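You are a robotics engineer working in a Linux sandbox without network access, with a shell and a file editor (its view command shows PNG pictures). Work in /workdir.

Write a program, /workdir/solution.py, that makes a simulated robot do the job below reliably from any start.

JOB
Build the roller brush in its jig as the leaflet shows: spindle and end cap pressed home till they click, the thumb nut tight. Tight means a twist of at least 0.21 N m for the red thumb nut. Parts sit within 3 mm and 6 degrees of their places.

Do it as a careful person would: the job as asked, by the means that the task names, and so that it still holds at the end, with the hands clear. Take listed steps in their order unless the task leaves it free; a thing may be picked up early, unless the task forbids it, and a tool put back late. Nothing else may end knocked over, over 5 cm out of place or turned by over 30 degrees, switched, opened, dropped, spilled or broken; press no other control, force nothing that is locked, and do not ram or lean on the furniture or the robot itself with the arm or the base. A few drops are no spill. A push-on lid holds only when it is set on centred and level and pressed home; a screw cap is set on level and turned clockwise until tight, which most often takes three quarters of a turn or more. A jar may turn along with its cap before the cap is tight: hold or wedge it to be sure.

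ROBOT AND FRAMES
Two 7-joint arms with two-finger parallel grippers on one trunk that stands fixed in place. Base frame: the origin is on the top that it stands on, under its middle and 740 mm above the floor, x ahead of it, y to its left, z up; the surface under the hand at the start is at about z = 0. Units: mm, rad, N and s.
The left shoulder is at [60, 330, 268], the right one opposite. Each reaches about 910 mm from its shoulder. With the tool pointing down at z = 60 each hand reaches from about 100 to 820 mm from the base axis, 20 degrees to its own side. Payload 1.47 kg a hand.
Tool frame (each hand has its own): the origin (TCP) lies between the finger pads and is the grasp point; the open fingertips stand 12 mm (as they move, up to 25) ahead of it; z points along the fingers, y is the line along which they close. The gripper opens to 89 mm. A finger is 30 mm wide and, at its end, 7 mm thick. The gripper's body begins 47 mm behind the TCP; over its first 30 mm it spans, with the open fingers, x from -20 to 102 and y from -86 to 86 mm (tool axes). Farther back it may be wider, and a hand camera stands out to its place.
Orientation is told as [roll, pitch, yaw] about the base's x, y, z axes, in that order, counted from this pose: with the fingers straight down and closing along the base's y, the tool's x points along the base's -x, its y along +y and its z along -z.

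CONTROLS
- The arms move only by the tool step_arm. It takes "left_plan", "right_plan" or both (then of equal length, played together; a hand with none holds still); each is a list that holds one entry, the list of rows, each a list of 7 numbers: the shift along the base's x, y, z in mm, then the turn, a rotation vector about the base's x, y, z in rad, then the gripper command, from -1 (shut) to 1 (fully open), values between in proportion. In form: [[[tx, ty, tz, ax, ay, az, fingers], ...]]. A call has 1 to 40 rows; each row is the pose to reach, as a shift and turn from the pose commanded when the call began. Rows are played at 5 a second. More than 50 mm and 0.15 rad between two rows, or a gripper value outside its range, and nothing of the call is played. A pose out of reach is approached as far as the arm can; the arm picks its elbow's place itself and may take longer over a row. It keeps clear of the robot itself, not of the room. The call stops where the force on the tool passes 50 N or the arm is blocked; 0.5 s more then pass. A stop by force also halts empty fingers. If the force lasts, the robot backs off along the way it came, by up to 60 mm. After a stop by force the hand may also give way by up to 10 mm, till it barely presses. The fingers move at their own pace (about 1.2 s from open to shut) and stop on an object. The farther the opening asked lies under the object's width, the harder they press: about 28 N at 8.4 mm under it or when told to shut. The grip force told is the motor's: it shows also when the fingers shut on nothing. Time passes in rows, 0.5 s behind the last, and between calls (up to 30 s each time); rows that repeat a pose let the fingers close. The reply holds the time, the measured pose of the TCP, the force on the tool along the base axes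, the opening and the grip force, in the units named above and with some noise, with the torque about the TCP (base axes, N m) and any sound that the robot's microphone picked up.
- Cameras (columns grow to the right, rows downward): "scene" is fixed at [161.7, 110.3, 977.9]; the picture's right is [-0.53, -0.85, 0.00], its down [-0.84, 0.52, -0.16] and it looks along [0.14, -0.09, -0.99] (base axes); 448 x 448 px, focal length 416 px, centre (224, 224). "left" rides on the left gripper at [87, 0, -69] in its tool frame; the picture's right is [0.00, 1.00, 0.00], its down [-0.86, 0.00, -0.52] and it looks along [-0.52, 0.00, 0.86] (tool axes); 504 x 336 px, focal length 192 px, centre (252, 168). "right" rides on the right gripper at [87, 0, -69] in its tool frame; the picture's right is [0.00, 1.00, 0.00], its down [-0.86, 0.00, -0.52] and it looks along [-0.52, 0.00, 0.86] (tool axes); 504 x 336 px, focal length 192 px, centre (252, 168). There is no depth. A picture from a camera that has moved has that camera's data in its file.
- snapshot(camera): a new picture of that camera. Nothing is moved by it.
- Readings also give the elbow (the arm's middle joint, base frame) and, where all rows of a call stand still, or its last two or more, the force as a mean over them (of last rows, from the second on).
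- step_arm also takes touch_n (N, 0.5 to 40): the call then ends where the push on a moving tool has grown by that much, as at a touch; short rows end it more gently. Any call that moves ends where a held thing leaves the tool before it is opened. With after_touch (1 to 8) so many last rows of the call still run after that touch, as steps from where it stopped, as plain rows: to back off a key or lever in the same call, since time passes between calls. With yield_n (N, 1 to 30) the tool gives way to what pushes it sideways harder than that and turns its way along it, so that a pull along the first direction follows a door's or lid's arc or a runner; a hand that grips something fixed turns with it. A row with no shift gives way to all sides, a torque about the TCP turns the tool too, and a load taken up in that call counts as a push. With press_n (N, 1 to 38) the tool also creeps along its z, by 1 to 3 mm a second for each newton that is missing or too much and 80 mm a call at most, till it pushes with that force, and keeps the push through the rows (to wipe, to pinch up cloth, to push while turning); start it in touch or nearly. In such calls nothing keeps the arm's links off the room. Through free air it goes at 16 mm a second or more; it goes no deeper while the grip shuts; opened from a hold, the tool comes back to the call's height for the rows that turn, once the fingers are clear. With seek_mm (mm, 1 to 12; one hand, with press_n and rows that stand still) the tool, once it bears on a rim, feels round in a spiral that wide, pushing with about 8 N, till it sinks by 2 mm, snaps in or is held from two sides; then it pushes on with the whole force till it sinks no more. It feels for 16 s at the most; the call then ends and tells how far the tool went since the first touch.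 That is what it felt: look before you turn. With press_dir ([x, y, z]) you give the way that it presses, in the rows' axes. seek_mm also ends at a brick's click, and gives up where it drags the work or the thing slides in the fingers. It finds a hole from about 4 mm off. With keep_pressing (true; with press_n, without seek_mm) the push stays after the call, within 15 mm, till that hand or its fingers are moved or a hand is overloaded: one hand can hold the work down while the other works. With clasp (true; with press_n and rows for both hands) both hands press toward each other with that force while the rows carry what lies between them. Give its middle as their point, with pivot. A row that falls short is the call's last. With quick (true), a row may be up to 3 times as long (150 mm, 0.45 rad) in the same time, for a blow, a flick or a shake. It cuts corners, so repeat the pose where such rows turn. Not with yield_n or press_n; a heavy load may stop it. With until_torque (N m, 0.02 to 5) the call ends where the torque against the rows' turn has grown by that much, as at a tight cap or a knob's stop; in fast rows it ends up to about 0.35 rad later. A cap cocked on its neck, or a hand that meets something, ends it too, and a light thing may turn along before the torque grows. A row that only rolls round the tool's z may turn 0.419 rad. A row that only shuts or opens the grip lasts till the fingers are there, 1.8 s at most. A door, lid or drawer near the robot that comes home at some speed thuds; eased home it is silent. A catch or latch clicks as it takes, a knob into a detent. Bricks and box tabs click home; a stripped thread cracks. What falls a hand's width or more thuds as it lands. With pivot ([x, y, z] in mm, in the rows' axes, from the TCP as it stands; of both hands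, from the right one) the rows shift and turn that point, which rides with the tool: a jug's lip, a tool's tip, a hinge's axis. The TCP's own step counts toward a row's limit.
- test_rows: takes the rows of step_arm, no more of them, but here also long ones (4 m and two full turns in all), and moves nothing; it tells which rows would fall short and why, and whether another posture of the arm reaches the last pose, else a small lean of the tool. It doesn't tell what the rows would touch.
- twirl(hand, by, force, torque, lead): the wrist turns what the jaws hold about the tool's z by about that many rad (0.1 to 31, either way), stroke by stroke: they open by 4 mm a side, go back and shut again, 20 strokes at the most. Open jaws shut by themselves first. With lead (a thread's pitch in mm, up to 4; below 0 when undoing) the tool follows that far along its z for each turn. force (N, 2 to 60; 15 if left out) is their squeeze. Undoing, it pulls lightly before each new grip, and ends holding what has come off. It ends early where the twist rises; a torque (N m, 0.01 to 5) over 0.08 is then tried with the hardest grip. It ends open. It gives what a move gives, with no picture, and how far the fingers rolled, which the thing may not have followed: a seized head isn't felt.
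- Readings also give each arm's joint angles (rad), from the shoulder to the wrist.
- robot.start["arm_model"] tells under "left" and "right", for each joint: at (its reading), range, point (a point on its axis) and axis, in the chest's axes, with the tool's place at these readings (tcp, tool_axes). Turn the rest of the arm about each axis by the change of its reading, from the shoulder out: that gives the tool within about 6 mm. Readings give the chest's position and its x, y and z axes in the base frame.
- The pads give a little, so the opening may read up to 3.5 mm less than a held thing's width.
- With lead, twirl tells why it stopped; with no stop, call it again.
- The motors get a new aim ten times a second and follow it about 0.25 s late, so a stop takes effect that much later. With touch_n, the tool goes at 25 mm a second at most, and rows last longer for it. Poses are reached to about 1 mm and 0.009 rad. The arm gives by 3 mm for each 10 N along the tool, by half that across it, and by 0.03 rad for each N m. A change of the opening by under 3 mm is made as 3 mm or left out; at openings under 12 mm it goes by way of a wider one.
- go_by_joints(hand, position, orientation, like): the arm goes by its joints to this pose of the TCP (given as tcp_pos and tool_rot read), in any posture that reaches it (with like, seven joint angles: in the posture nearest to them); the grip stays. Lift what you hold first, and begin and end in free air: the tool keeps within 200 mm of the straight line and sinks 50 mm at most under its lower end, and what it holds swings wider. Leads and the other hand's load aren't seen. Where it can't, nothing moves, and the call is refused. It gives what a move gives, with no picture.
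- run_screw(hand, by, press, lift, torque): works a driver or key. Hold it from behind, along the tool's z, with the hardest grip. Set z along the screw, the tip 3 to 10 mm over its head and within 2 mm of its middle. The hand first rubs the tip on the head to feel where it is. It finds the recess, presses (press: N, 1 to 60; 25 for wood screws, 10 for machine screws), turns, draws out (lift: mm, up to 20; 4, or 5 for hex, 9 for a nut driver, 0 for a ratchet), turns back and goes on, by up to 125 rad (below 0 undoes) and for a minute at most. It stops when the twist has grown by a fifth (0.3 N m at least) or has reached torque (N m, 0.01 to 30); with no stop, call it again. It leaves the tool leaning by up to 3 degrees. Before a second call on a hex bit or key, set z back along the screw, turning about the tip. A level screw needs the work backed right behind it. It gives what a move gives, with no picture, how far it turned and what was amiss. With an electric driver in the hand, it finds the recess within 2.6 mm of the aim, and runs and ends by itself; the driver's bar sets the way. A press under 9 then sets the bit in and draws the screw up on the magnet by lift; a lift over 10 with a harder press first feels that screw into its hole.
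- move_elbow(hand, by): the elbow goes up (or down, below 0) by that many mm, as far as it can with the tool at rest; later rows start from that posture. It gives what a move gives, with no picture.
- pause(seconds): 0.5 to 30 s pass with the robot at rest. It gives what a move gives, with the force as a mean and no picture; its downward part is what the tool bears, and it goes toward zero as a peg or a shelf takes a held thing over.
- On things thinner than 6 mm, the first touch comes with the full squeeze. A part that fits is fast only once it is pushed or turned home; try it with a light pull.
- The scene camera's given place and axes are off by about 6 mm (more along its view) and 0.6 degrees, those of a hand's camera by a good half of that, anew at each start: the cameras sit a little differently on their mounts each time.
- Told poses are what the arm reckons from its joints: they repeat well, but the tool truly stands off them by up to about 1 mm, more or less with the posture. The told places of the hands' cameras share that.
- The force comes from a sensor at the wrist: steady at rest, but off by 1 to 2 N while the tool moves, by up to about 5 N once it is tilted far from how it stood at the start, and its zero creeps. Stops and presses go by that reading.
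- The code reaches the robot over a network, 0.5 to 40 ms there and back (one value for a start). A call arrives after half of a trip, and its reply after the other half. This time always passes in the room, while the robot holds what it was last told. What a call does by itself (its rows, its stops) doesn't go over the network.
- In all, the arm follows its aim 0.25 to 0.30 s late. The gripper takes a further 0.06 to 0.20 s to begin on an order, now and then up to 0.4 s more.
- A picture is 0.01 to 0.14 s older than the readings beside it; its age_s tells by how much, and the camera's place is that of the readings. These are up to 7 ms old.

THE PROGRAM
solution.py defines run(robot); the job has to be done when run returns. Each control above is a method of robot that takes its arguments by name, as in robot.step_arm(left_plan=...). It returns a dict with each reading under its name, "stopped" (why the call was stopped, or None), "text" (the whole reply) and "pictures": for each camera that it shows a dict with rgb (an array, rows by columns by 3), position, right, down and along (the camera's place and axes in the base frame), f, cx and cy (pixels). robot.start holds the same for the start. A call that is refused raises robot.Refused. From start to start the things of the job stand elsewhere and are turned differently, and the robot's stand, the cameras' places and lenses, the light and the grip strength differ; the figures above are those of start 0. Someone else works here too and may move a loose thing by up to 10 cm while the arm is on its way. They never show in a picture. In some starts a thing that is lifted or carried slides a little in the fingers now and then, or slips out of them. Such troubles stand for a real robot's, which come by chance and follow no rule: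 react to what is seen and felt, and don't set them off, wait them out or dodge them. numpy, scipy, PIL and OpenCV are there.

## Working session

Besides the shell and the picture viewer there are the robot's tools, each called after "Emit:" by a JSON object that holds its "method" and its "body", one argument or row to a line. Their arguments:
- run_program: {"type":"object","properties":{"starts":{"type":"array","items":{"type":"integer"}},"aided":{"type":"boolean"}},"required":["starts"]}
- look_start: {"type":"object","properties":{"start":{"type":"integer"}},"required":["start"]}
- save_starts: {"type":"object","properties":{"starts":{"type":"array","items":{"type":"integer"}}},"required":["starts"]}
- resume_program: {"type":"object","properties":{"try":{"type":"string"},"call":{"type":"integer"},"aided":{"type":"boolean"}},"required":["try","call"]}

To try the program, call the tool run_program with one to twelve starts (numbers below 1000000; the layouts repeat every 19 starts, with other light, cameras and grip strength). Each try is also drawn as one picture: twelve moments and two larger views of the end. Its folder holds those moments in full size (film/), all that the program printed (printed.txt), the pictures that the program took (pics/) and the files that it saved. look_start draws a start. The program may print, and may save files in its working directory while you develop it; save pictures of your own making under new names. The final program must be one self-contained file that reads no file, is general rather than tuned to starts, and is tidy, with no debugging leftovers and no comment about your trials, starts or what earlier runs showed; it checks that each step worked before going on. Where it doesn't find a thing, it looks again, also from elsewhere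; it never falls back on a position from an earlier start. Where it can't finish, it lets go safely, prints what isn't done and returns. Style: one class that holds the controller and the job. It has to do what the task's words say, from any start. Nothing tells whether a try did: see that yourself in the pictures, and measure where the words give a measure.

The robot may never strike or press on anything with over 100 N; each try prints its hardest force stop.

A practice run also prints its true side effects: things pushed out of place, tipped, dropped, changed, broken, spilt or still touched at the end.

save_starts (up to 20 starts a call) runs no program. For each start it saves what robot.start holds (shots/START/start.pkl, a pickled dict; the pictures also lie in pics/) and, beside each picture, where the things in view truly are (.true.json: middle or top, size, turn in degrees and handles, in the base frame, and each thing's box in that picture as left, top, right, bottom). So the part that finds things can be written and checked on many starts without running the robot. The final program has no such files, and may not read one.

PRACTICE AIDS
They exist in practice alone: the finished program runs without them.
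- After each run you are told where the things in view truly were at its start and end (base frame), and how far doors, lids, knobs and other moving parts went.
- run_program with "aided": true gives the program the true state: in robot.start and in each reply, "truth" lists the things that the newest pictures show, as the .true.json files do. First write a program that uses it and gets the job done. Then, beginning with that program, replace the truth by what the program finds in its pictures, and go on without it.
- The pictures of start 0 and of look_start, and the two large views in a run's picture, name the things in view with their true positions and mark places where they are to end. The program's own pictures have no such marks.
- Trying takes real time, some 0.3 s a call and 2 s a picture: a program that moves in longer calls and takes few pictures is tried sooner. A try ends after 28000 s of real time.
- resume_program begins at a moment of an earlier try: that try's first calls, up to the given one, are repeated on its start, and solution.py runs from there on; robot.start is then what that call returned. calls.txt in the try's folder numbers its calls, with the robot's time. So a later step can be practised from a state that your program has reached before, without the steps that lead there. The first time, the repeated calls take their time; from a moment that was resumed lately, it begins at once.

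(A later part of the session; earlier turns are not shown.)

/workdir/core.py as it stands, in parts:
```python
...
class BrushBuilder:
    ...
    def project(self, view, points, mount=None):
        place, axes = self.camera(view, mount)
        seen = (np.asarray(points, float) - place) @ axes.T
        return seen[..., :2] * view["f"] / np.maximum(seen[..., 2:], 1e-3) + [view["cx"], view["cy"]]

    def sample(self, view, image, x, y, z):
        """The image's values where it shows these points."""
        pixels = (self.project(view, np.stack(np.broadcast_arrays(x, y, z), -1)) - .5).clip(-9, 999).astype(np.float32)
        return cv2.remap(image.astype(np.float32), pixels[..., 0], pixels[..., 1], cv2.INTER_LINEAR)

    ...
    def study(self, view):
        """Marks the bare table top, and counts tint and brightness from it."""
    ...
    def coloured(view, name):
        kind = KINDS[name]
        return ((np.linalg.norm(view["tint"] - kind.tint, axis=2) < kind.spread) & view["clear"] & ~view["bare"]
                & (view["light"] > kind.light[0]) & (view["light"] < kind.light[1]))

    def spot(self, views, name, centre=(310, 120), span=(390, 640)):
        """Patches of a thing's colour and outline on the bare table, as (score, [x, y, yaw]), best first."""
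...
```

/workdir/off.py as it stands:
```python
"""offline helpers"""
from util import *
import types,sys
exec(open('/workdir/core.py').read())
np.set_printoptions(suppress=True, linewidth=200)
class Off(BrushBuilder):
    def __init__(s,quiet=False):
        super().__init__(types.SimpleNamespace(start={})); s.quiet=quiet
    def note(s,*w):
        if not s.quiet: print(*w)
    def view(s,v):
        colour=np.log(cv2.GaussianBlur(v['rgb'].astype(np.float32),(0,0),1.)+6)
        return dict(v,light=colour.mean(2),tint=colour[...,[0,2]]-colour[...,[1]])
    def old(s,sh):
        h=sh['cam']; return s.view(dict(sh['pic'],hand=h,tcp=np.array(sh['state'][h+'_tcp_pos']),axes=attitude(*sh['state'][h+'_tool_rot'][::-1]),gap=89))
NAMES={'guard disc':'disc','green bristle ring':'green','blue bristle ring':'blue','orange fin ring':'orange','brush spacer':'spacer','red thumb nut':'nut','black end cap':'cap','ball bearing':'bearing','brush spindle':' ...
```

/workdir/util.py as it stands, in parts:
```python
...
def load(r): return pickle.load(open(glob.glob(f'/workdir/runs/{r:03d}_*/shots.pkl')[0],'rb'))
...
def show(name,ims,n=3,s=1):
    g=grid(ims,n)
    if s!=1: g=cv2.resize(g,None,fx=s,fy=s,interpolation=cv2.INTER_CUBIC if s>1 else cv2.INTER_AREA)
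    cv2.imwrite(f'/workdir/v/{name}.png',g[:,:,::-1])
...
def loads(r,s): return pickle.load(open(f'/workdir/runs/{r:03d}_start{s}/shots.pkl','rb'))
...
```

Emit:
{"method": "run_program", "body": {
  "starts": [71,61,57,63,64,65,67,69,72,73,75],
  "aided": true
}}

```text
start 71: the program ran to its end; ended at 688 s after 357 calls; force stops 0; side effects: none; picture: runs/035_start71/film.png
truly, at the start (base frame, mm): guard disc middle [143.0, 619.0, 4.0], turned -66.0 degrees; green bristle ring middle [174.0, 439.0, 10.0], turned -109.0 degrees; brush spacer middle [136.0, 143.0, 5.0], turned -64.0 degrees; blue bristle ring middle [385.0, 421.0, 10.0], turned 134.0 degrees; brush spacer middle [476.0, 274.0, 5.0], turned 102.0 degrees; orange fin ring middle [270.0, 496.0, 10.0], turned 81.0 degrees; brush spacer middle [231.0, 206.0, 5.0], turned 20.0 degrees; blue bristle ring middle [481.0, 382.0, 10.0], turned -69.0 degrees; brush spacer middle [493.0, 210.0, 5.0], turned 106.0 degrees; green bristle ring middle [551.0, 604.0, 10.0], turned -111.0 degrees; guard disc middle [429.0, 577.0, 4.0], turned 109.0 degrees; ball bearing middle [361.0, 108.0, 40.0], turned -103.0 degrees; brush spindle middle [348.0, 50.0, 112.0], turned -103.0 degrees; red thumb nut middle [182.0, 212.0, 6.0], turned -2.0 degrees; black end cap middle [261.0, 342.0, 10.0], turned 24.0 degrees; dip tube middle [465.0, -50.0, 71.0], turned -90.0 degrees
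truly, at the end (base frame, mm): guard disc middle [360.0, 310.0, 187.0], turned -66.0 degrees; green bristle ring middle [360.0, 310.0, 53.0], turned -91.0 degrees; brush spacer middle [360.0, 310.0, 158.0], turned -12.0 degrees; blue bristle ring middle [360.0, 310.0, 83.0], turned 148.0 degrees; brush spacer middle [360.0, 310.0, 68.0], turned 108.0 degrees; orange fin ring middle [360.0, 310.0, 113.0], turned 90.0 degrees; brush spacer middle [360.0, 310.0, 98.0], turned 63.0 degrees; blue bristle ring middle [360.0, 310.0, 143.0], turned -152.0 degrees; brush spacer middle [360.0, 310.0, 128.0], turned 135.0 degrees; green bristle ring middle [360.0, 310.0, 173.0], turned -91.0 degrees; guard disc middle [360.0, 310.0, 39.0], turned 119.0 degrees; red thumb nut middle [360.0, 310.0, 197.0], turned 16.0 degrees; black end cap middle [360.0, 310.0, 215.0], turned 10.0 degrees; peg board middle [410.0, -595.0, 26.0], turned -90.0 degrees; sprayer leaflet middle [669.0, -350.0, 133.0], turned -90.0 degrees; roller brush leaflet middle [652.0, 318.0, 133.0], turned -93.0 degrees
DONE

start 61: the program ran to its end; ended at 772 s after 405 calls; force stops 0; side effects: none; picture: runs/035_start61/film.png
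truly, at the start (base frame, mm): guard disc middle [391.0, 324.0, 4.0], turned -33.0 degrees; green bristle ring middle [61.0, 76.0, 10.0], turned 180.0 degrees; brush spacer middle [154.0, 193.0, 5.0], turned -177.0 degrees; brush spacer middle [210.0, 291.0, 5.0], turned -19.0 degrees; orange fin ring middle [480.0, 431.0, 10.0], turned -157.0 degrees; brush spacer middle [79.0, 170.0, 5.0], turned 149.0 degrees; blue bristle ring middle [172.0, 87.0, 10.0], turned 93.0 degrees; brush spacer middle [132.0, 0.0, 5.0], turned -4.0 degrees; green bristle ring middle [217.0, 392.0, 10.0], turned -31.0 degrees; guard disc middle [343.0, 74.0, 4.0], turned -11.0 degrees; ball bearing middle [323.0, -23.0, 40.0], turned -93.0 degrees; brush spindle middle [320.0, -83.0, 112.0], turned -93.0 degrees; red thumb nut middle [371.0, 199.0, 6.0], turned 30.0 degrees; black end cap middle [314.0, 159.0, 10.0], turned -91.0 degrees; dip tube middle [422.0, -200.0, 71.0], turned -90.0 degrees; dip tube middle [365.0, -200.0, 71.0], turned -90.0 degrees
truly, at the end (base frame, mm): guard disc middle [260.0, 160.0, 187.0], turned -33.0 degrees; green bristle ring middle [260.0, 160.0, 53.0], turned -88.0 degrees; blue bristle ring middle [260.0, 160.0, 143.0], turned 31.0 degrees; orange fin ring middle [260.0, 160.0, 113.0], turned -150.0 degrees; blue bristle ring middle [260.0, 160.0, 83.0], turned 90.0 degrees; green bristle ring middle [260.0, 160.0, 173.0], turned -90.0 degrees; guard disc middle [260.0, 160.0, 39.0], turned -7.0 degrees; red thumb nut middle [260.0, 160.0, 197.0], turned 1.0 degrees; black end cap middle [260.0, 160.0, 215.0], turned -58.0 degrees; sprayer leaflet middle [569.0, -500.0, 133.0], turned -90.0 degrees; green bottle middle [320.0, -290.0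, 61.0], turned -90.0 degrees; yellow bottle middle [400.0, -290.0, 61.0], turned -90.0 degrees; blue bottle middle [240.0, -290.0, 61.0], turned -90.0 degrees; dip tube middle [308.0, -200.0, 71.0], turned -90.0 degrees; dip tube middle [365.0, -200.0, 71.0], turned -90.0 degrees; blue neck ring middle [155.0, -404.0, 5.0], turned -90.0 degrees
DONE

start 57: the program ran to its end; ended at 777 s after 410 calls; force stops 0; side effects: none; picture: runs/035_start57/film.png
truly, at the start (base frame, mm): guard disc middle [509.0, 32.0, 4.0], turned -91.0 degrees; green bristle ring middle [210.0, -161.0, 10.0], turned 121.0 degrees; blue bristle ring middle [432.0, -9.0, 10.0], turned 158.0 degrees; brush spacer middle [226.0, -298.0, 5.0], turned 105.0 degrees; brush spacer middle [267.0, 118.0, 5.0], turned -105.0 degrees; blue bristle ring middle [427.0, 127.0, 10.0], turned 174.0 degrees; brush spacer middle [510.0, -108.0, 5.0], turned -174.0 degrees; green bristle ring middle [320.0, 286.0, 10.0], turned 32.0 degrees; guard disc middle [274.0, 17.0, 4.0], turned 4.0 degrees; ball bearing middle [381.0, -149.0, 40.0], turned -103.0 degrees; brush spindle middle [367.0, -207.0, 112.0], turned -103.0 degrees; red thumb nut middle [270.0, -84.0, 6.0], turned 127.0 degrees; black end cap middle [131.0, -209.0, 10.0], turned 52.0 degrees; dip tube middle [408.0, -350.0, 71.0], turned -90.0 degrees; spindle block middle [373.0, -183.0, 21.0], turned -103.0 degrees; dip tube middle [465.0, -350.0, 71.0], turned -90.0 degrees
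truly, at the end (base frame, mm): guard disc middle [360.0, 10.0, 187.0], turned -111.0 degrees; green bristle ring middle [360.0, 10.0, 53.0], turned 150.0 degrees; brush spacer middle [360.0, 10.0, 128.0], turned 65.0 degrees; blue bristle ring middle [360.0, 10.0, 83.0], turned 149.0 degrees; brush spacer middle [360.0, 10.0, 158.0], turned 165.0 degrees; orange fin ring middle [360.0, 10.0, 113.0], turned -147.0 degrees; brush spacer middle [360.0, 10.0, 68.0], turned -98.0 degrees; blue bristle ring middle [360.0, 10.0, 143.0], turned 148.0 degrees; brush spacer middle [360.0, 10.0, 98.0], turned -120.0 degrees; green bristle ring middle [360.0, 10.0, 173.0], turned 32.0 degrees; guard disc middle [360.0, 11.0, 39.0], turned 7.0 degrees; red thumb nut middle [360.0, 10.0, 197.0], turned 103.0 degrees; black end cap middle [360.0, 10.0, 215.0], turned 42.0 degrees; dip tube middle [408.0, -350.0, 71.0], turned -90.0 degrees; blue bottle middle [340.0, -440.0, 61.0], turned -90.0 degrees; green bottle middle [420.0, -440.0, 61.0], turned -90.0 degrees
DONE

start 63: the program ran to its end; ended at 652 s after 338 calls; force stops 0; side effects: none; picture: runs/035_start63/film.png
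truly, at the start (base frame, mm): guard disc middle [453.0, 392.0, 4.0], turned -74.0 degrees; green bristle ring middle [317.0, -4.0, 10.0], turned -34.0 degrees; brush spacer middle [416.0, 58.0, 5.0], turned 162.0 degrees; blue bristle ring middle [331.0, 327.0, 10.0], turned -3.0 degrees; brush spacer middle [335.0, -111.0, 5.0], turned -5.0 degrees; orange fin ring middle [253.0, 344.0, 10.0], turned -83.0 degrees; brush spacer middle [251.0, -194.0, 5.0], turned 163.0 degrees; blue bristle ring middle [334.0, 243.0, 10.0], turned 4.0 degrees; green bristle ring middle [426.0, 287.0, 10.0], turned -34.0 degrees; guard disc middle [429.0, 155.0, 4.0], turned 54.0 degrees; ball bearing middle [478.0, -57.0, 40.0], turned -90.0 degrees; brush spindle middle [478.0, -117.0, 112.0], turned -90.0 degrees; red thumb nut middle [396.0, -47.0, 6.0], turned 85.0 degrees; black end cap middle [484.0, 78.0, 10.0], turned 34.0 degrees; dip tube middle [465.0, -250.0, 71.0], turned -90.0 degrees; dip tube middle [408.0, -250.0, 71.0], turned -90.0 degrees
truly, at the end (base frame, mm): guard disc middle [360.0, 110.0, 187.0], turned -74.0 degrees; green bristle ring middle [360.0, 110.0, 53.0], turned -33.0 degrees; brush spacer middle [360.0, 110.0, 68.0], turned 153.0 degrees; blue bristle ring middle [360.0, 110.0, 143.0], turned -31.0 degrees; brush spacer middle [360.0, 110.0, 98.0], turned 3.0 degrees; orange fin ring middle [360.0, 110.0, 113.0], turned 31.0 degrees; brush spacer middle [360.0, 110.0, 158.0], turned -174.0 degrees; blue bristle ring middle [360.0, 110.0, 83.0], turned 28.0 degrees; brush spacer middle [360.0, 110.0, 128.0], turned -121.0 degrees; green bristle ring middle [360.0, 110.0, 173.0], turned -30.0 degrees; guard disc middle [360.0, 111.0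, 39.0], turned 63.0 degrees; red thumb nut middle [360.0, 110.0, 197.0], turned 51.0 degrees; black end cap middle [360.0, 110.0, 215.0], turned 38.0 degrees; blue bottle middle [340.0, -340.0, 61.0], turned -90.0 degrees; green bottle middle [420.0, -340.0, 61.0], turned -90.0 degrees; blue neck ring middle [255.0, -454.0, 5.0], turned -90.0 degrees
DONE

start 64: the program ran to its end; ended at 732 s after 394 calls; force stops 0; side effects: none; picture: runs/035_start64/film.png
truly, at the start (base frame, mm): guard disc middle [347.0, 385.0, 4.0], turned -115.0 degrees; green bristle ring middle [201.0, 36.0, 10.0], turned -105.0 degrees; brush spacer middle [164.0, 281.0, 5.0], turned -104.0 degrees; blue bristle ring middle [482.0, 445.0, 10.0], turned -55.0 degrees; brush spacer middle [417.0, -13.0, 5.0], turned 45.0 degrees; orange fin ring middle [392.0, 160.0, 10.0], turned -30.0 degrees; brush spacer middle [223.0, 151.0, 5.0], turned -68.0 degrees; blue bristle ring middle [255.0, 226.0, 10.0], turned 172.0 degrees; brush spacer middle [142.0, 193.0, 5.0], turned 145.0 degrees; green bristle ring middle [254.0, 309.0, 10.0], turned -109.0 degrees; guard disc middle [316.0, -10.0, 4.0], turned 116.0 degrees; ball bearing middle [409.0, -81.0, 40.0], turned -85.0 degrees; brush spindle middle [414.0, -141.0, 112.0], turned -85.0 degrees; red thumb nut middle [75.0, 3.0, 6.0], turned -176.0 degrees; black end cap middle [533.0, -158.0, 10.0], turned 54.0 degrees; roller brush leaflet middle [598.0, 114.0, 133.0], turned -88.0 degrees
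truly, at the end (base frame, mm): guard disc middle [310.0, 110.0, 187.0], turned -123.0 degrees; green bristle ring middle [310.0, 110.0, 53.0], turned -92.0 degrees; blue bristle ring middle [310.0, 110.0, 143.0], turned -31.0 degrees; orange fin ring middle [310.0, 110.0, 113.0], turned -31.0 degrees; blue bristle ring middle [310.0, 110.0, 83.0], turned 149.0 degrees; green bristle ring middle [310.0, 110.0, 173.0], turned -94.0 degrees; guard disc middle [310.0, 110.0, 39.0], turned 118.0 degrees; brush spindle middle [310.0, 110.0, 114.0], turned -90.0 degrees; red thumb nut middle [310.0, 110.0, 197.0], turned 61.0 degrees; black end cap middle [310.0, 110.0, 215.0], turned 174.0 degrees; green bottle middle [370.0, -340.0, 61.0], turned -90.0 degrees; blue bottle middle [290.0, -340.0, 61.0], turned -90.0 degrees; dip tube middle [358.0, -250.0, 71.0], turned -90.0 degrees; yellow bottle middle [450.0, -340.0, 61.0], turned -90.0 degrees; dip tube middle [415.0, -250.0, 71.0], turned -90.0 degrees; blue neck ring middle [205.0, -454.0, 5.0], turned -90.0 degrees
DONE

start 65: the program ran to its end; ended at 693 s after 367 calls; force stops 0; side effects: none; picture: runs/035_start65/film.png
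truly, at the start (base frame, mm): guard disc middle [443.0, 387.0, 4.0], turned 178.0 degrees; green bristle ring middle [120.0, 142.0, 10.0], turned 145.0 degrees; brush spacer middle [117.0, -59.0, 5.0], turned -113.0 degrees; blue bristle ring middle [253.0, 220.0, 10.0], turned 80.0 degrees; brush spacer middle [381.0, 21.0, 5.0], turned 70.0 degrees; orange fin ring middle [338.0, 95.0, 10.0], turned -90.0 degrees; brush spacer middle [423.0, 169.0, 5.0], turned -32.0 degrees; blue bristle ring middle [125.0, 242.0, 10.0], turned -26.0 degrees; brush spacer middle [237.0, 58.0, 5.0], turned 119.0 degrees; green bristle ring middle [304.0, 351.0, 10.0], turned 87.0 degrees; guard disc middle [499.0, 228.0, 4.0], turned -78.0 degrees; ball bearing middle [480.0, 52.0, 40.0], turned -83.0 degrees; brush spindle middle [488.0, -8.0, 112.0], turned -83.0 degrees; red thumb nut middle [513.0, 127.0, 6.0], turned 54.0 degrees; black end cap middle [420.0, 269.0, 10.0], turned 151.0 degrees; dip tube middle [465.0, -150.0, 71.0], turned -90.0 degrees
truly, at the end (base frame, mm): guard disc middle [360.0, 210.0, 187.0], turned 178.0 degrees; green bristle ring middle [360.0, 210.0, 173.0], turned 149.0 degrees; brush spacer middle [360.0, 210.0, 158.0], turned -132.0 degrees; blue bristle ring middle [360.0, 210.0, 83.0], turned 90.0 degrees; brush spacer middle [360.0, 210.0, 98.0], turned 60.0 degrees; orange fin ring middle [360.0, 210.0, 113.0], turned -91.0 degrees; brush spacer middle [359.0, 210.0, 68.0], turned -58.0 degrees; blue bristle ring middle [360.0, 210.0, 143.0], turned -30.0 degrees; brush spacer middle [360.0, 210.0, 128.0], turned 113.0 degrees; green bristle ring middle [360.0, 210.0, 53.0], turned 88.0 degrees; guard disc middle [360.0, 210.0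, 39.0], turned -71.0 degrees; red thumb nut middle [360.0, 210.0, 197.0], turned 31.0 degrees; black end cap middle [360.0, 210.0, 215.0], turned 133.0 degrees; blue neck ring middle [255.0, -354.0, 5.0], turned -90.0 degrees; blue bottle middle [340.0, -240.0, 61.0], turned -90.0 degrees; peg board middle [410.0, -695.0, 26.0], turned -90.0 degrees
DONE

start 67: the program ran to its end; ended at 656 s after 347 calls; force stops 0; side effects: none; picture: runs/035_start67/film.png
truly, at the start (base frame, mm): guard disc middle [425.0, 158.0, 4.0], turned -114.0 degrees; green bristle ring middle [532.0, 319.0, 10.0], turned 170.0 degrees; brush spacer middle [347.0, -120.0, 5.0], turned -153.0 degrees; blue bristle ring middle [202.0, 199.0, 10.0], turned 176.0 degrees; brush spacer middle [292.0, -87.0, 5.0], turned -85.0 degrees; orange fin ring middle [273.0, 349.0, 10.0], turned -102.0 degrees; brush spacer middle [439.0, 76.0, 5.0], turned 62.0 degrees; blue bristle ring middle [336.0, 223.0, 10.0], turned 24.0 degrees; brush spacer middle [224.0, -75.0, 5.0], turned -6.0 degrees; green bristle ring middle [289.0, 6.0, 10.0], turned 170.0 degrees; guard disc middle [284.0, 98.0, 4.0], turned 8.0 degrees; ball bearing middle [503.0, -88.0, 40.0], turned -102.0 degrees; brush spindle middle [490.0, -147.0, 112.0], turned -102.0 degrees; black end cap middle [329.0, -175.0, 10.0], turned 171.0 degrees; spindle block middle [496.0, -122.0, 21.0], turned -102.0 degrees; dip tube middle [408.0, -350.0, 71.0], turned -90.0 degrees
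truly, at the end (base frame, mm): guard disc middle [359.0, 10.0, 187.0], turned -117.0 degrees; green bristle ring middle [360.0, 10.0, 173.0], turned 148.0 degrees; brush spacer middle [360.0, 10.0, 128.0], turned -149.0 degrees; blue bristle ring middle [360.0, 10.0, 143.0], turned 151.0 degrees; brush spacer middle [360.0, 10.0, 98.0], turned -81.0 degrees; orange fin ring middle [360.0, 10.0, 113.0], turned -93.0 degrees; brush spacer middle [360.0, 10.0, 68.0], turned 54.0 degrees; blue bristle ring middle [360.0, 10.0, 83.0], turned 23.0 degrees; brush spacer middle [360.0, 10.0, 158.0], turned -6.0 degrees; green bristle ring middle [360.0, 10.0, 53.0], turned 150.0 degrees; guard disc middle [360.0, 10.0, 39.0], turned 8.0 degrees; ball bearing middle [360.0, 10.0, 206.0], turned -102.0 degrees; brush spindle middle [360.0, 10.0, 114.0], turned -90.0 degrees; red thumb nut middle [360.0, 10.0, 197.0], turned 69.0 degrees; black end cap middle [360.0, 10.0, 215.0], turned 171.0 degrees; dip tube middle [408.0, -350.0, 71.0], turned -90.0 degrees
DONE

start 69: the program ran to its end; ended at 724 s after 403 calls; force stops 0; side effects: none; picture: runs/035_start69/film.png
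truly, at the start (base frame, mm): guard disc middle [520.0, 240.0, 4.0], turned -173.0 degrees; green bristle ring middle [442.0, 132.0, 10.0], turned -48.0 degrees; brush spacer middle [288.0, -205.0, 5.0], turned -36.0 degrees; blue bristle ring middle [296.0, 56.0, 10.0], turned 4.0 degrees; orange fin ring middle [246.0, 195.0, 10.0], turned 170.0 degrees; brush spacer middle [163.0, -17.0, 5.0], turned -148.0 degrees; blue bristle ring middle [251.0, -38.0, 10.0], turned 105.0 degrees; brush spacer middle [347.0, -232.0, 5.0], turned -65.0 degrees; green bristle ring middle [479.0, -65.0, 10.0], turned -1.0 degrees; guard disc middle [470.0, 33.0, 4.0], turned 59.0 degrees; ball bearing middle [470.0, -155.0, 40.0], turned -90.0 degrees; brush spindle middle [470.0, -215.0, 112.0], turned -90.0 degrees; red thumb nut middle [195.0, -194.0, 6.0], turned 26.0 degrees; black end cap middle [187.0, 52.0, 10.0], turned 99.0 degrees; dip tube middle [408.0, -350.0, 71.0], turned -90.0 degrees; dip tube middle [465.0, -350.0, 71.0], turned -90.0 degrees
truly, at the end (base frame, mm): guard disc middle [360.0, 10.0, 187.0], turned 169.0 degrees; green bristle ring middle [360.0, 10.0, 173.0], turned -40.0 degrees; blue bristle ring middle [360.0, 10.0, 83.0], turned 37.0 degrees; orange fin ring middle [360.0, 10.0, 113.0], turned 152.0 degrees; blue bristle ring middle [360.0, 10.0, 143.0], turned 93.0 degrees; green bristle ring middle [360.0, 10.0, 53.0], turned -32.0 degrees; guard disc middle [360.0, 10.0, 39.0], turned 62.0 degrees; brush spindle middle [360.0, 10.0, 114.0], turned -90.0 degrees; red thumb nut middle [360.0, 10.0, 197.0], turned -30.0 degrees; black end cap middle [360.0, 10.0, 215.0], turned 95.0 degrees; dip tube middle [408.0, -350.0, 71.0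], turned -90.0 degrees; blue bottle middle [340.0, -440.0, 61.0], turned -90.0 degrees; green bottle middle [420.0, -440.0, 61.0], turned -90.0 degrees; dip tube middle [465.0, -350.0, 71.0], turned -90.0 degrees; small red funnel middle [255.0, -405.0, 34.0], turned -90.0 degrees; yellow bottle middle [500.0, -440.0, 61.0], turned -90.0 degrees
Setback: the fingers didn't close on the spacer.
Setback: the right hand didn't get down to the spacer.
DONE

start 72: the program ran to its end; ended at 683 s after 360 calls; force stops 0; side effects: none; picture: runs/035_start72/film.png
truly, at the start (base frame, mm): guard disc middle [430.0, 85.0, 4.0], turned 54.0 degrees; green bristle ring middle [367.0, -92.0, 10.0], turned 35.0 degrees; brush spacer middle [468.0, -74.0, 5.0], turned 97.0 degrees; blue bristle ring middle [188.0, 165.0, 10.0], turned -107.0 degrees; brush spacer middle [367.0, -264.0, 5.0], turned 44.0 degrees; orange fin ring middle [368.0, 262.0, 10.0], turned 5.0 degrees; brush spacer middle [320.0, -184.0, 5.0], turned 112.0 degrees; blue bristle ring middle [285.0, 116.0, 10.0], turned -92.0 degrees; brush spacer middle [205.0, -207.0, 5.0], turned -164.0 degrees; green bristle ring middle [502.0, 278.0, 10.0], turned -44.0 degrees; guard disc middle [490.0, 2.0, 4.0], turned 83.0 degrees; ball bearing middle [445.0, -200.0, 40.0], turned -80.0 degrees; brush spindle middle [456.0, -259.0, 112.0], turned -80.0 degrees; red thumb nut middle [167.0, -96.0, 6.0], turned 73.0 degrees; black end cap middle [166.0, -4.0, 10.0], turned 4.0 degrees; dip tube middle [465.0, -350.0, 71.0], turned -90.0 degrees
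truly, at the end (base frame, mm): guard disc middle [360.0, 10.0, 39.0], turned 62.0 degrees; green bristle ring middle [360.0, 10.0, 53.0], turned 29.0 degrees; brush spacer middle [360.0, 10.0, 68.0], turned 92.0 degrees; blue bristle ring middle [360.0, 10.0, 143.0], turned -151.0 degrees; brush spacer middle [360.0, 10.0, 158.0], turned 137.0 degrees; orange fin ring middle [360.0, 10.0, 113.0], turned 30.0 degrees; brush spacer middle [360.0, 11.0, 98.0], turned 121.0 degrees; blue bristle ring middle [360.0, 10.0, 83.0], turned -91.0 degrees; brush spacer middle [360.0, 10.0, 128.0], turned -160.0 degrees; green bristle ring middle [360.0, 10.0, 173.0], turned -30.0 degrees; guard disc middle [360.0, 10.0, 187.0], turned 83.0 degrees; brush spindle middle [360.0, 10.0, 114.0], turned -90.0 degrees; red thumb nut middle [360.0, 10.0, 197.0], turned 53.0 degrees; black end cap middle [360.0, 10.0, 215.0], turned -49.0 degrees; dip tube middle [408.0, -350.0, 71.0], turned -90.0 degrees; blue bottle middle [340.0, -440.0, 61.0], turned -90.0 degrees
Setback: the fingers didn't close on the spacer.
DONE

start 73: the program ran to its end; ended at 1112 s after 675 calls; force stops 0; side effects: none; picture: runs/035_start73/film.png
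truly, at the start (base frame, mm): guard disc middle [484.0, 405.0, 4.0], turned -23.0 degrees; green bristle ring middle [280.0, 404.0, 10.0], turned 56.0 degrees; brush spacer middle [203.0, 363.0, 5.0], turned 52.0 degrees; blue bristle ring middle [520.0, 483.0, 10.0], turned -90.0 degrees; brush spacer middle [303.0, 312.0, 5.0], turned -108.0 degrees; orange fin ring middle [448.0, 314.0, 10.0], turned -165.0 degrees; brush spacer middle [284.0, 108.0, 5.0], turned 32.0 degrees; blue bristle ring middle [275.0, 241.0, 10.0], turned -103.0 degrees; brush spacer middle [258.0, 16.0, 5.0], turned -170.0 degrees; green bristle ring middle [465.0, 141.0, 10.0], turned -75.0 degrees; guard disc middle [368.0, 43.0, 4.0], turned 63.0 degrees; ball bearing middle [483.0, -50.0, 40.0], turned -106.0 degrees; brush spindle middle [466.0, -108.0, 112.0], turned -106.0 degrees; red thumb nut middle [184.0, -40.0, 6.0], turned -55.0 degrees; black end cap middle [368.0, -39.0, 10.0], turned 86.0 degrees; dip tube middle [465.0, -200.0, 71.0], turned -90.0 degrees
truly, at the end (base frame, mm): guard disc middle [360.0, 160.0, 187.0], turned -24.0 degrees; green bristle ring middle [360.0, 160.0, 173.0], turned 29.0 degrees; brush spacer middle [360.0, 160.0, 158.0], turned 74.0 degrees; blue bristle ring middle [360.0, 160.0, 143.0], turned -91.0 degrees; brush spacer middle [360.0, 160.0, 98.0], turned -93.0 degrees; orange fin ring middle [360.0, 160.0, 113.0], turned -150.0 degrees; brush spacer middle [359.0, 160.0, 68.0], turned 35.0 degrees; blue bristle ring middle [360.0, 160.0, 83.0], turned -89.0 degrees; brush spacer middle [360.0, 160.0, 128.0], turned -150.0 degrees; green bristle ring middle [360.0, 160.0, 53.0], turned -91.0 degrees; guard disc middle [360.0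, 160.0, 39.0], turned 63.0 degrees; ball bearing middle [360.0, 160.0, 206.0], turned -107.0 degrees; brush spindle middle [360.0, 160.0, 114.0], turned -90.0 degrees; red thumb nut middle [360.0, 160.0, 197.0], turned -105.0 degrees; black end cap middle [360.0, 160.0, 215.0], turned 85.0 degrees; blue neck ring middle [255.0, -404.0, 5.0], turned -90.0 degrees
Setback: no spindle is to be seen.
Setback: the bearing isn't where it was seen.
DONE

start 75: the program ran to its end; ended at 646 s after 340 calls; force stops 0; side effects: none; picture: runs/035_start75/film.png
truly, at the start (base frame, mm): guard disc middle [281.0, 257.0, 4.0], turned 5.0 degrees; green bristle ring middle [142.0, 238.0, 10.0], turned 172.0 degrees; brush spacer middle [231.0, 99.0, 5.0], turned 111.0 degrees; blue bristle ring middle [282.0, 475.0, 10.0], turned -100.0 degrees; brush spacer middle [143.0, 171.0, 5.0], turned -9.0 degrees; orange fin ring middle [414.0, 188.0, 10.0], turned -77.0 degrees; brush spacer middle [436.0, -24.0, 5.0], turned 50.0 degrees; blue bristle ring middle [539.0, 388.0, 10.0], turned 151.0 degrees; brush spacer middle [186.0, -132.0, 5.0], turned 52.0 degrees; green bristle ring middle [451.0, 286.0, 10.0], turned -125.0 degrees; guard disc middle [202.0, 13.0, 4.0], turned 118.0 degrees; ball bearing middle [354.0, -108.0, 40.0], turned -90.0 degrees; brush spindle middle [354.0, -168.0, 112.0], turned -90.0 degrees; red thumb nut middle [405.0, 65.0, 6.0], turned -2.0 degrees; black end cap middle [233.0, 166.0, 10.0], turned 93.0 degrees; roller brush leaflet middle [619.0, 110.0, 133.0], turned -90.0 degrees
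truly, at the end (base frame, mm): guard disc middle [310.0, 111.0, 187.0], turned 4.0 degrees; green bristle ring middle [310.0, 110.0, 53.0], turned -147.0 degrees; brush spacer middle [310.0, 110.0, 68.0], turned 121.0 degrees; blue bristle ring middle [310.0, 110.0, 143.0], turned -91.0 degrees; brush spacer middle [310.0, 110.0, 98.0], turned 5.0 degrees; orange fin ring middle [310.0, 110.0, 113.0], turned -88.0 degrees; brush spacer middle [310.0, 110.0, 128.0], turned 50.0 degrees; blue bristle ring middle [310.0, 110.0, 83.0], turned 151.0 degrees; brush spacer middle [310.0, 110.0, 158.0], turned 76.0 degrees; green bristle ring middle [310.0, 110.0, 173.0], turned -89.0 degrees; guard disc middle [310.0, 110.0, 39.0], turned 118.0 degrees; ball bearing middle [310.0, 110.0, 206.0], turned -91.0 degrees; brush spindle middle [310.0, 110.0, 114.0], turned -90.0 degrees; red thumb nut middle [310.0, 110.0, 197.0], turned -48.0 degrees; black end cap middle [310.0, 110.0, 215.0], turned 92.0 degrees; green bottle middle [370.0, -340.0, 61.0], turned -90.0 degrees
DONE
```

```bash
cd /workdir && grep -E " map |SETBACK|gripped (spindle|bearing)|spots bearing|fit.* r 1[0-4]\." runs/035_start73/log.txt | cut -c1-130 | head -50; cat > h24.py <<'E'
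from off import *
S=loads(35,73); b=Off(True)
st=pickle.load(open('runs/035_start73/state.pkl','rb')); b.table_tint=st['table_tint']; b.mount=st['mount']
print(b.table_tint)
V=[b.study(b.view(s)) for s in S if s['tag']=='survey'][:8]
print([(round(s,2),p.round(1)) for s,p in b.spot(V,'block')])
ims=[]
for v in V:
    q=b.project(v,[473,-84,26]).astype(int)
    if 0<q[0]<504 and 0<q[1]<190:
        c=b.sample(v,v['tint'],np.array([[473.+12]]),np.array([[-84.]]),26); l=b.sample(v,v['light'],np.array([[473.+12]]),np.array([[-84.]]),26)
        print(v['hand'],q,c.ravel(),l.ravel())
        m=b.coloured(v,'block'); im=v['rgb'].copy(); im[m]=(255,0,255); ims+=[v['rgb'],im]
show('a',ims[:8],4,.75)
E
python3 h24.py
```

```text
  28.7 map None [('green', [278.0, 405.0]), ('green', [468.0, 142.0]), ('blue', [278.0, 245.0]), ('blue', [518.0, 485.0]), ('orang
  91.0 map None [('green', [280.0, 405.0]), ('green', [465.0, 142.0]), ('blue', [275.0, 240.0]), ('blue', [515.0, 482.0]), ('orang
 116.8 map None [('green', [278.0, 405.0]), ('green', [465.0, 140.0]), ('blue', [275.0, 240.0]), ('blue', [520.0, 485.0]), ('orang
 144.4 map None [('green', [465.0, 140.0]), ('green', [280.0, 405.0]), ('blue', [272.0, 242.0]), ('blue', [518.0, 485.0]), ('orang
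 175.4 map [ 432.         -200.            3.14159265] [('green', [465.0, 140.0]), ('green', [280.0, 405.0]), ('blue', [275.0, 242
 175.4 SETBACK no spindle is to be seen
 207.9 map [ 432.         -200.            3.14159265] [('green', [465.0, 140.0]), ('green', [280.0, 405.0]), ('blue', [275.0, 240
 240.8 map [ 432.         -200.            3.14159265] [('green', [278.0, 405.0]), ('green', [465.0, 140.0]), ('blue', [275.0, 240
 273.7 map [476.        -52.          2.7925268] [('green', [280.0, 405.0]), ('green', [465.0, 140.0]), ('blue', [272.0, 242.0]), 
 306.3 map [480.         -60.           4.71238898] [('green', [278.0, 405.0]), ('green', [465.0, 142.0]), ('blue', [275.0, 242.0]
 314.8 fit [ 466.19 -108.35] off [-1.26 -4.85] r 12.85 yaw 60.0 score 0.28 res 0.035
 318.1 fit [ 466.31 -107.41] off [-5.35  1.21] r 12.83 yaw 60.0 score 0.27 res 0.045
 321.4 fit [ 466.29 -108.52] off [-0.01 -1.11] r 12.98 yaw 0.0 score 0.34 res 0.033
 322.7 gripped spindle 12.0 [ -1.48  -0.   171.1 ] [ 466.1 -107.4  177.1   -1.4    0. ]
 790.6 spots bearing []
 790.6 map [476.         -80.           4.36332313] [('cap', [368.0, -38.0])]
 825.9 spots bearing []
 825.9 map [472.         -80.           4.53785606] [('cap', [368.0, -40.0])]
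 861.0 spots bearing []
 861.0 map [476.         -80.           4.53785606] [('cap', [368.0, -35.0])]
 897.4 spots bearing []
 897.4 map [472.         -80.           4.71238898] [('cap', [368.0, -35.0])]
 906.6 fit [482.73 -50.02] off [-1.24  5.09] r 11.76 yaw 60.0 score 0.48 res 0.045
 935.1 spots bearing []
 935.1 map [476.         -80.           4.36332313] [('cap', [368.0, -38.0])]
 935.1 SETBACK the bearing isn't where it was seen
 970.5 spots bearing []
 970.5 map [476.         -80.           4.36332313] [('cap', [368.0, -38.0])]
1006.7 spots bearing []
1006.7 map [476.         -80.           4.53785606] [('cap', [368.0, -35.0])]
1041.5 spots bearing []
1041.5 map [476.         -80.           4.53785606] [('cap', [368.0, -38.0])]
1051.1 fit [482.41 -50.45] off [-5.56  4.66] r 11.71 yaw 0.0 score 0.48 res 0.035
1055.2 gripped bearing 21.2 [-0.38  0.56 25.1 ] [481.8  -50.5   61.1   -0.58  -0.  ]
{'left': array([ 0.03597017, -0.13519478], dtype=float32), 'right': array([ 0.02670661, -0.11104313], dtype=float32)}
[(0.49, array([476. , -80. ,   1.4])), (0.31, array([ 256. , -252. ,    1.4]))]
left [121 135] [ 0.24298792 -0.3000403 ] [-0.40136135]
right [348 130] [ 0.19555157 -0.20259483] [-0.43698144]
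right [241 163] [ 0.23396449 -0.28550082] [-0.38855666]
```

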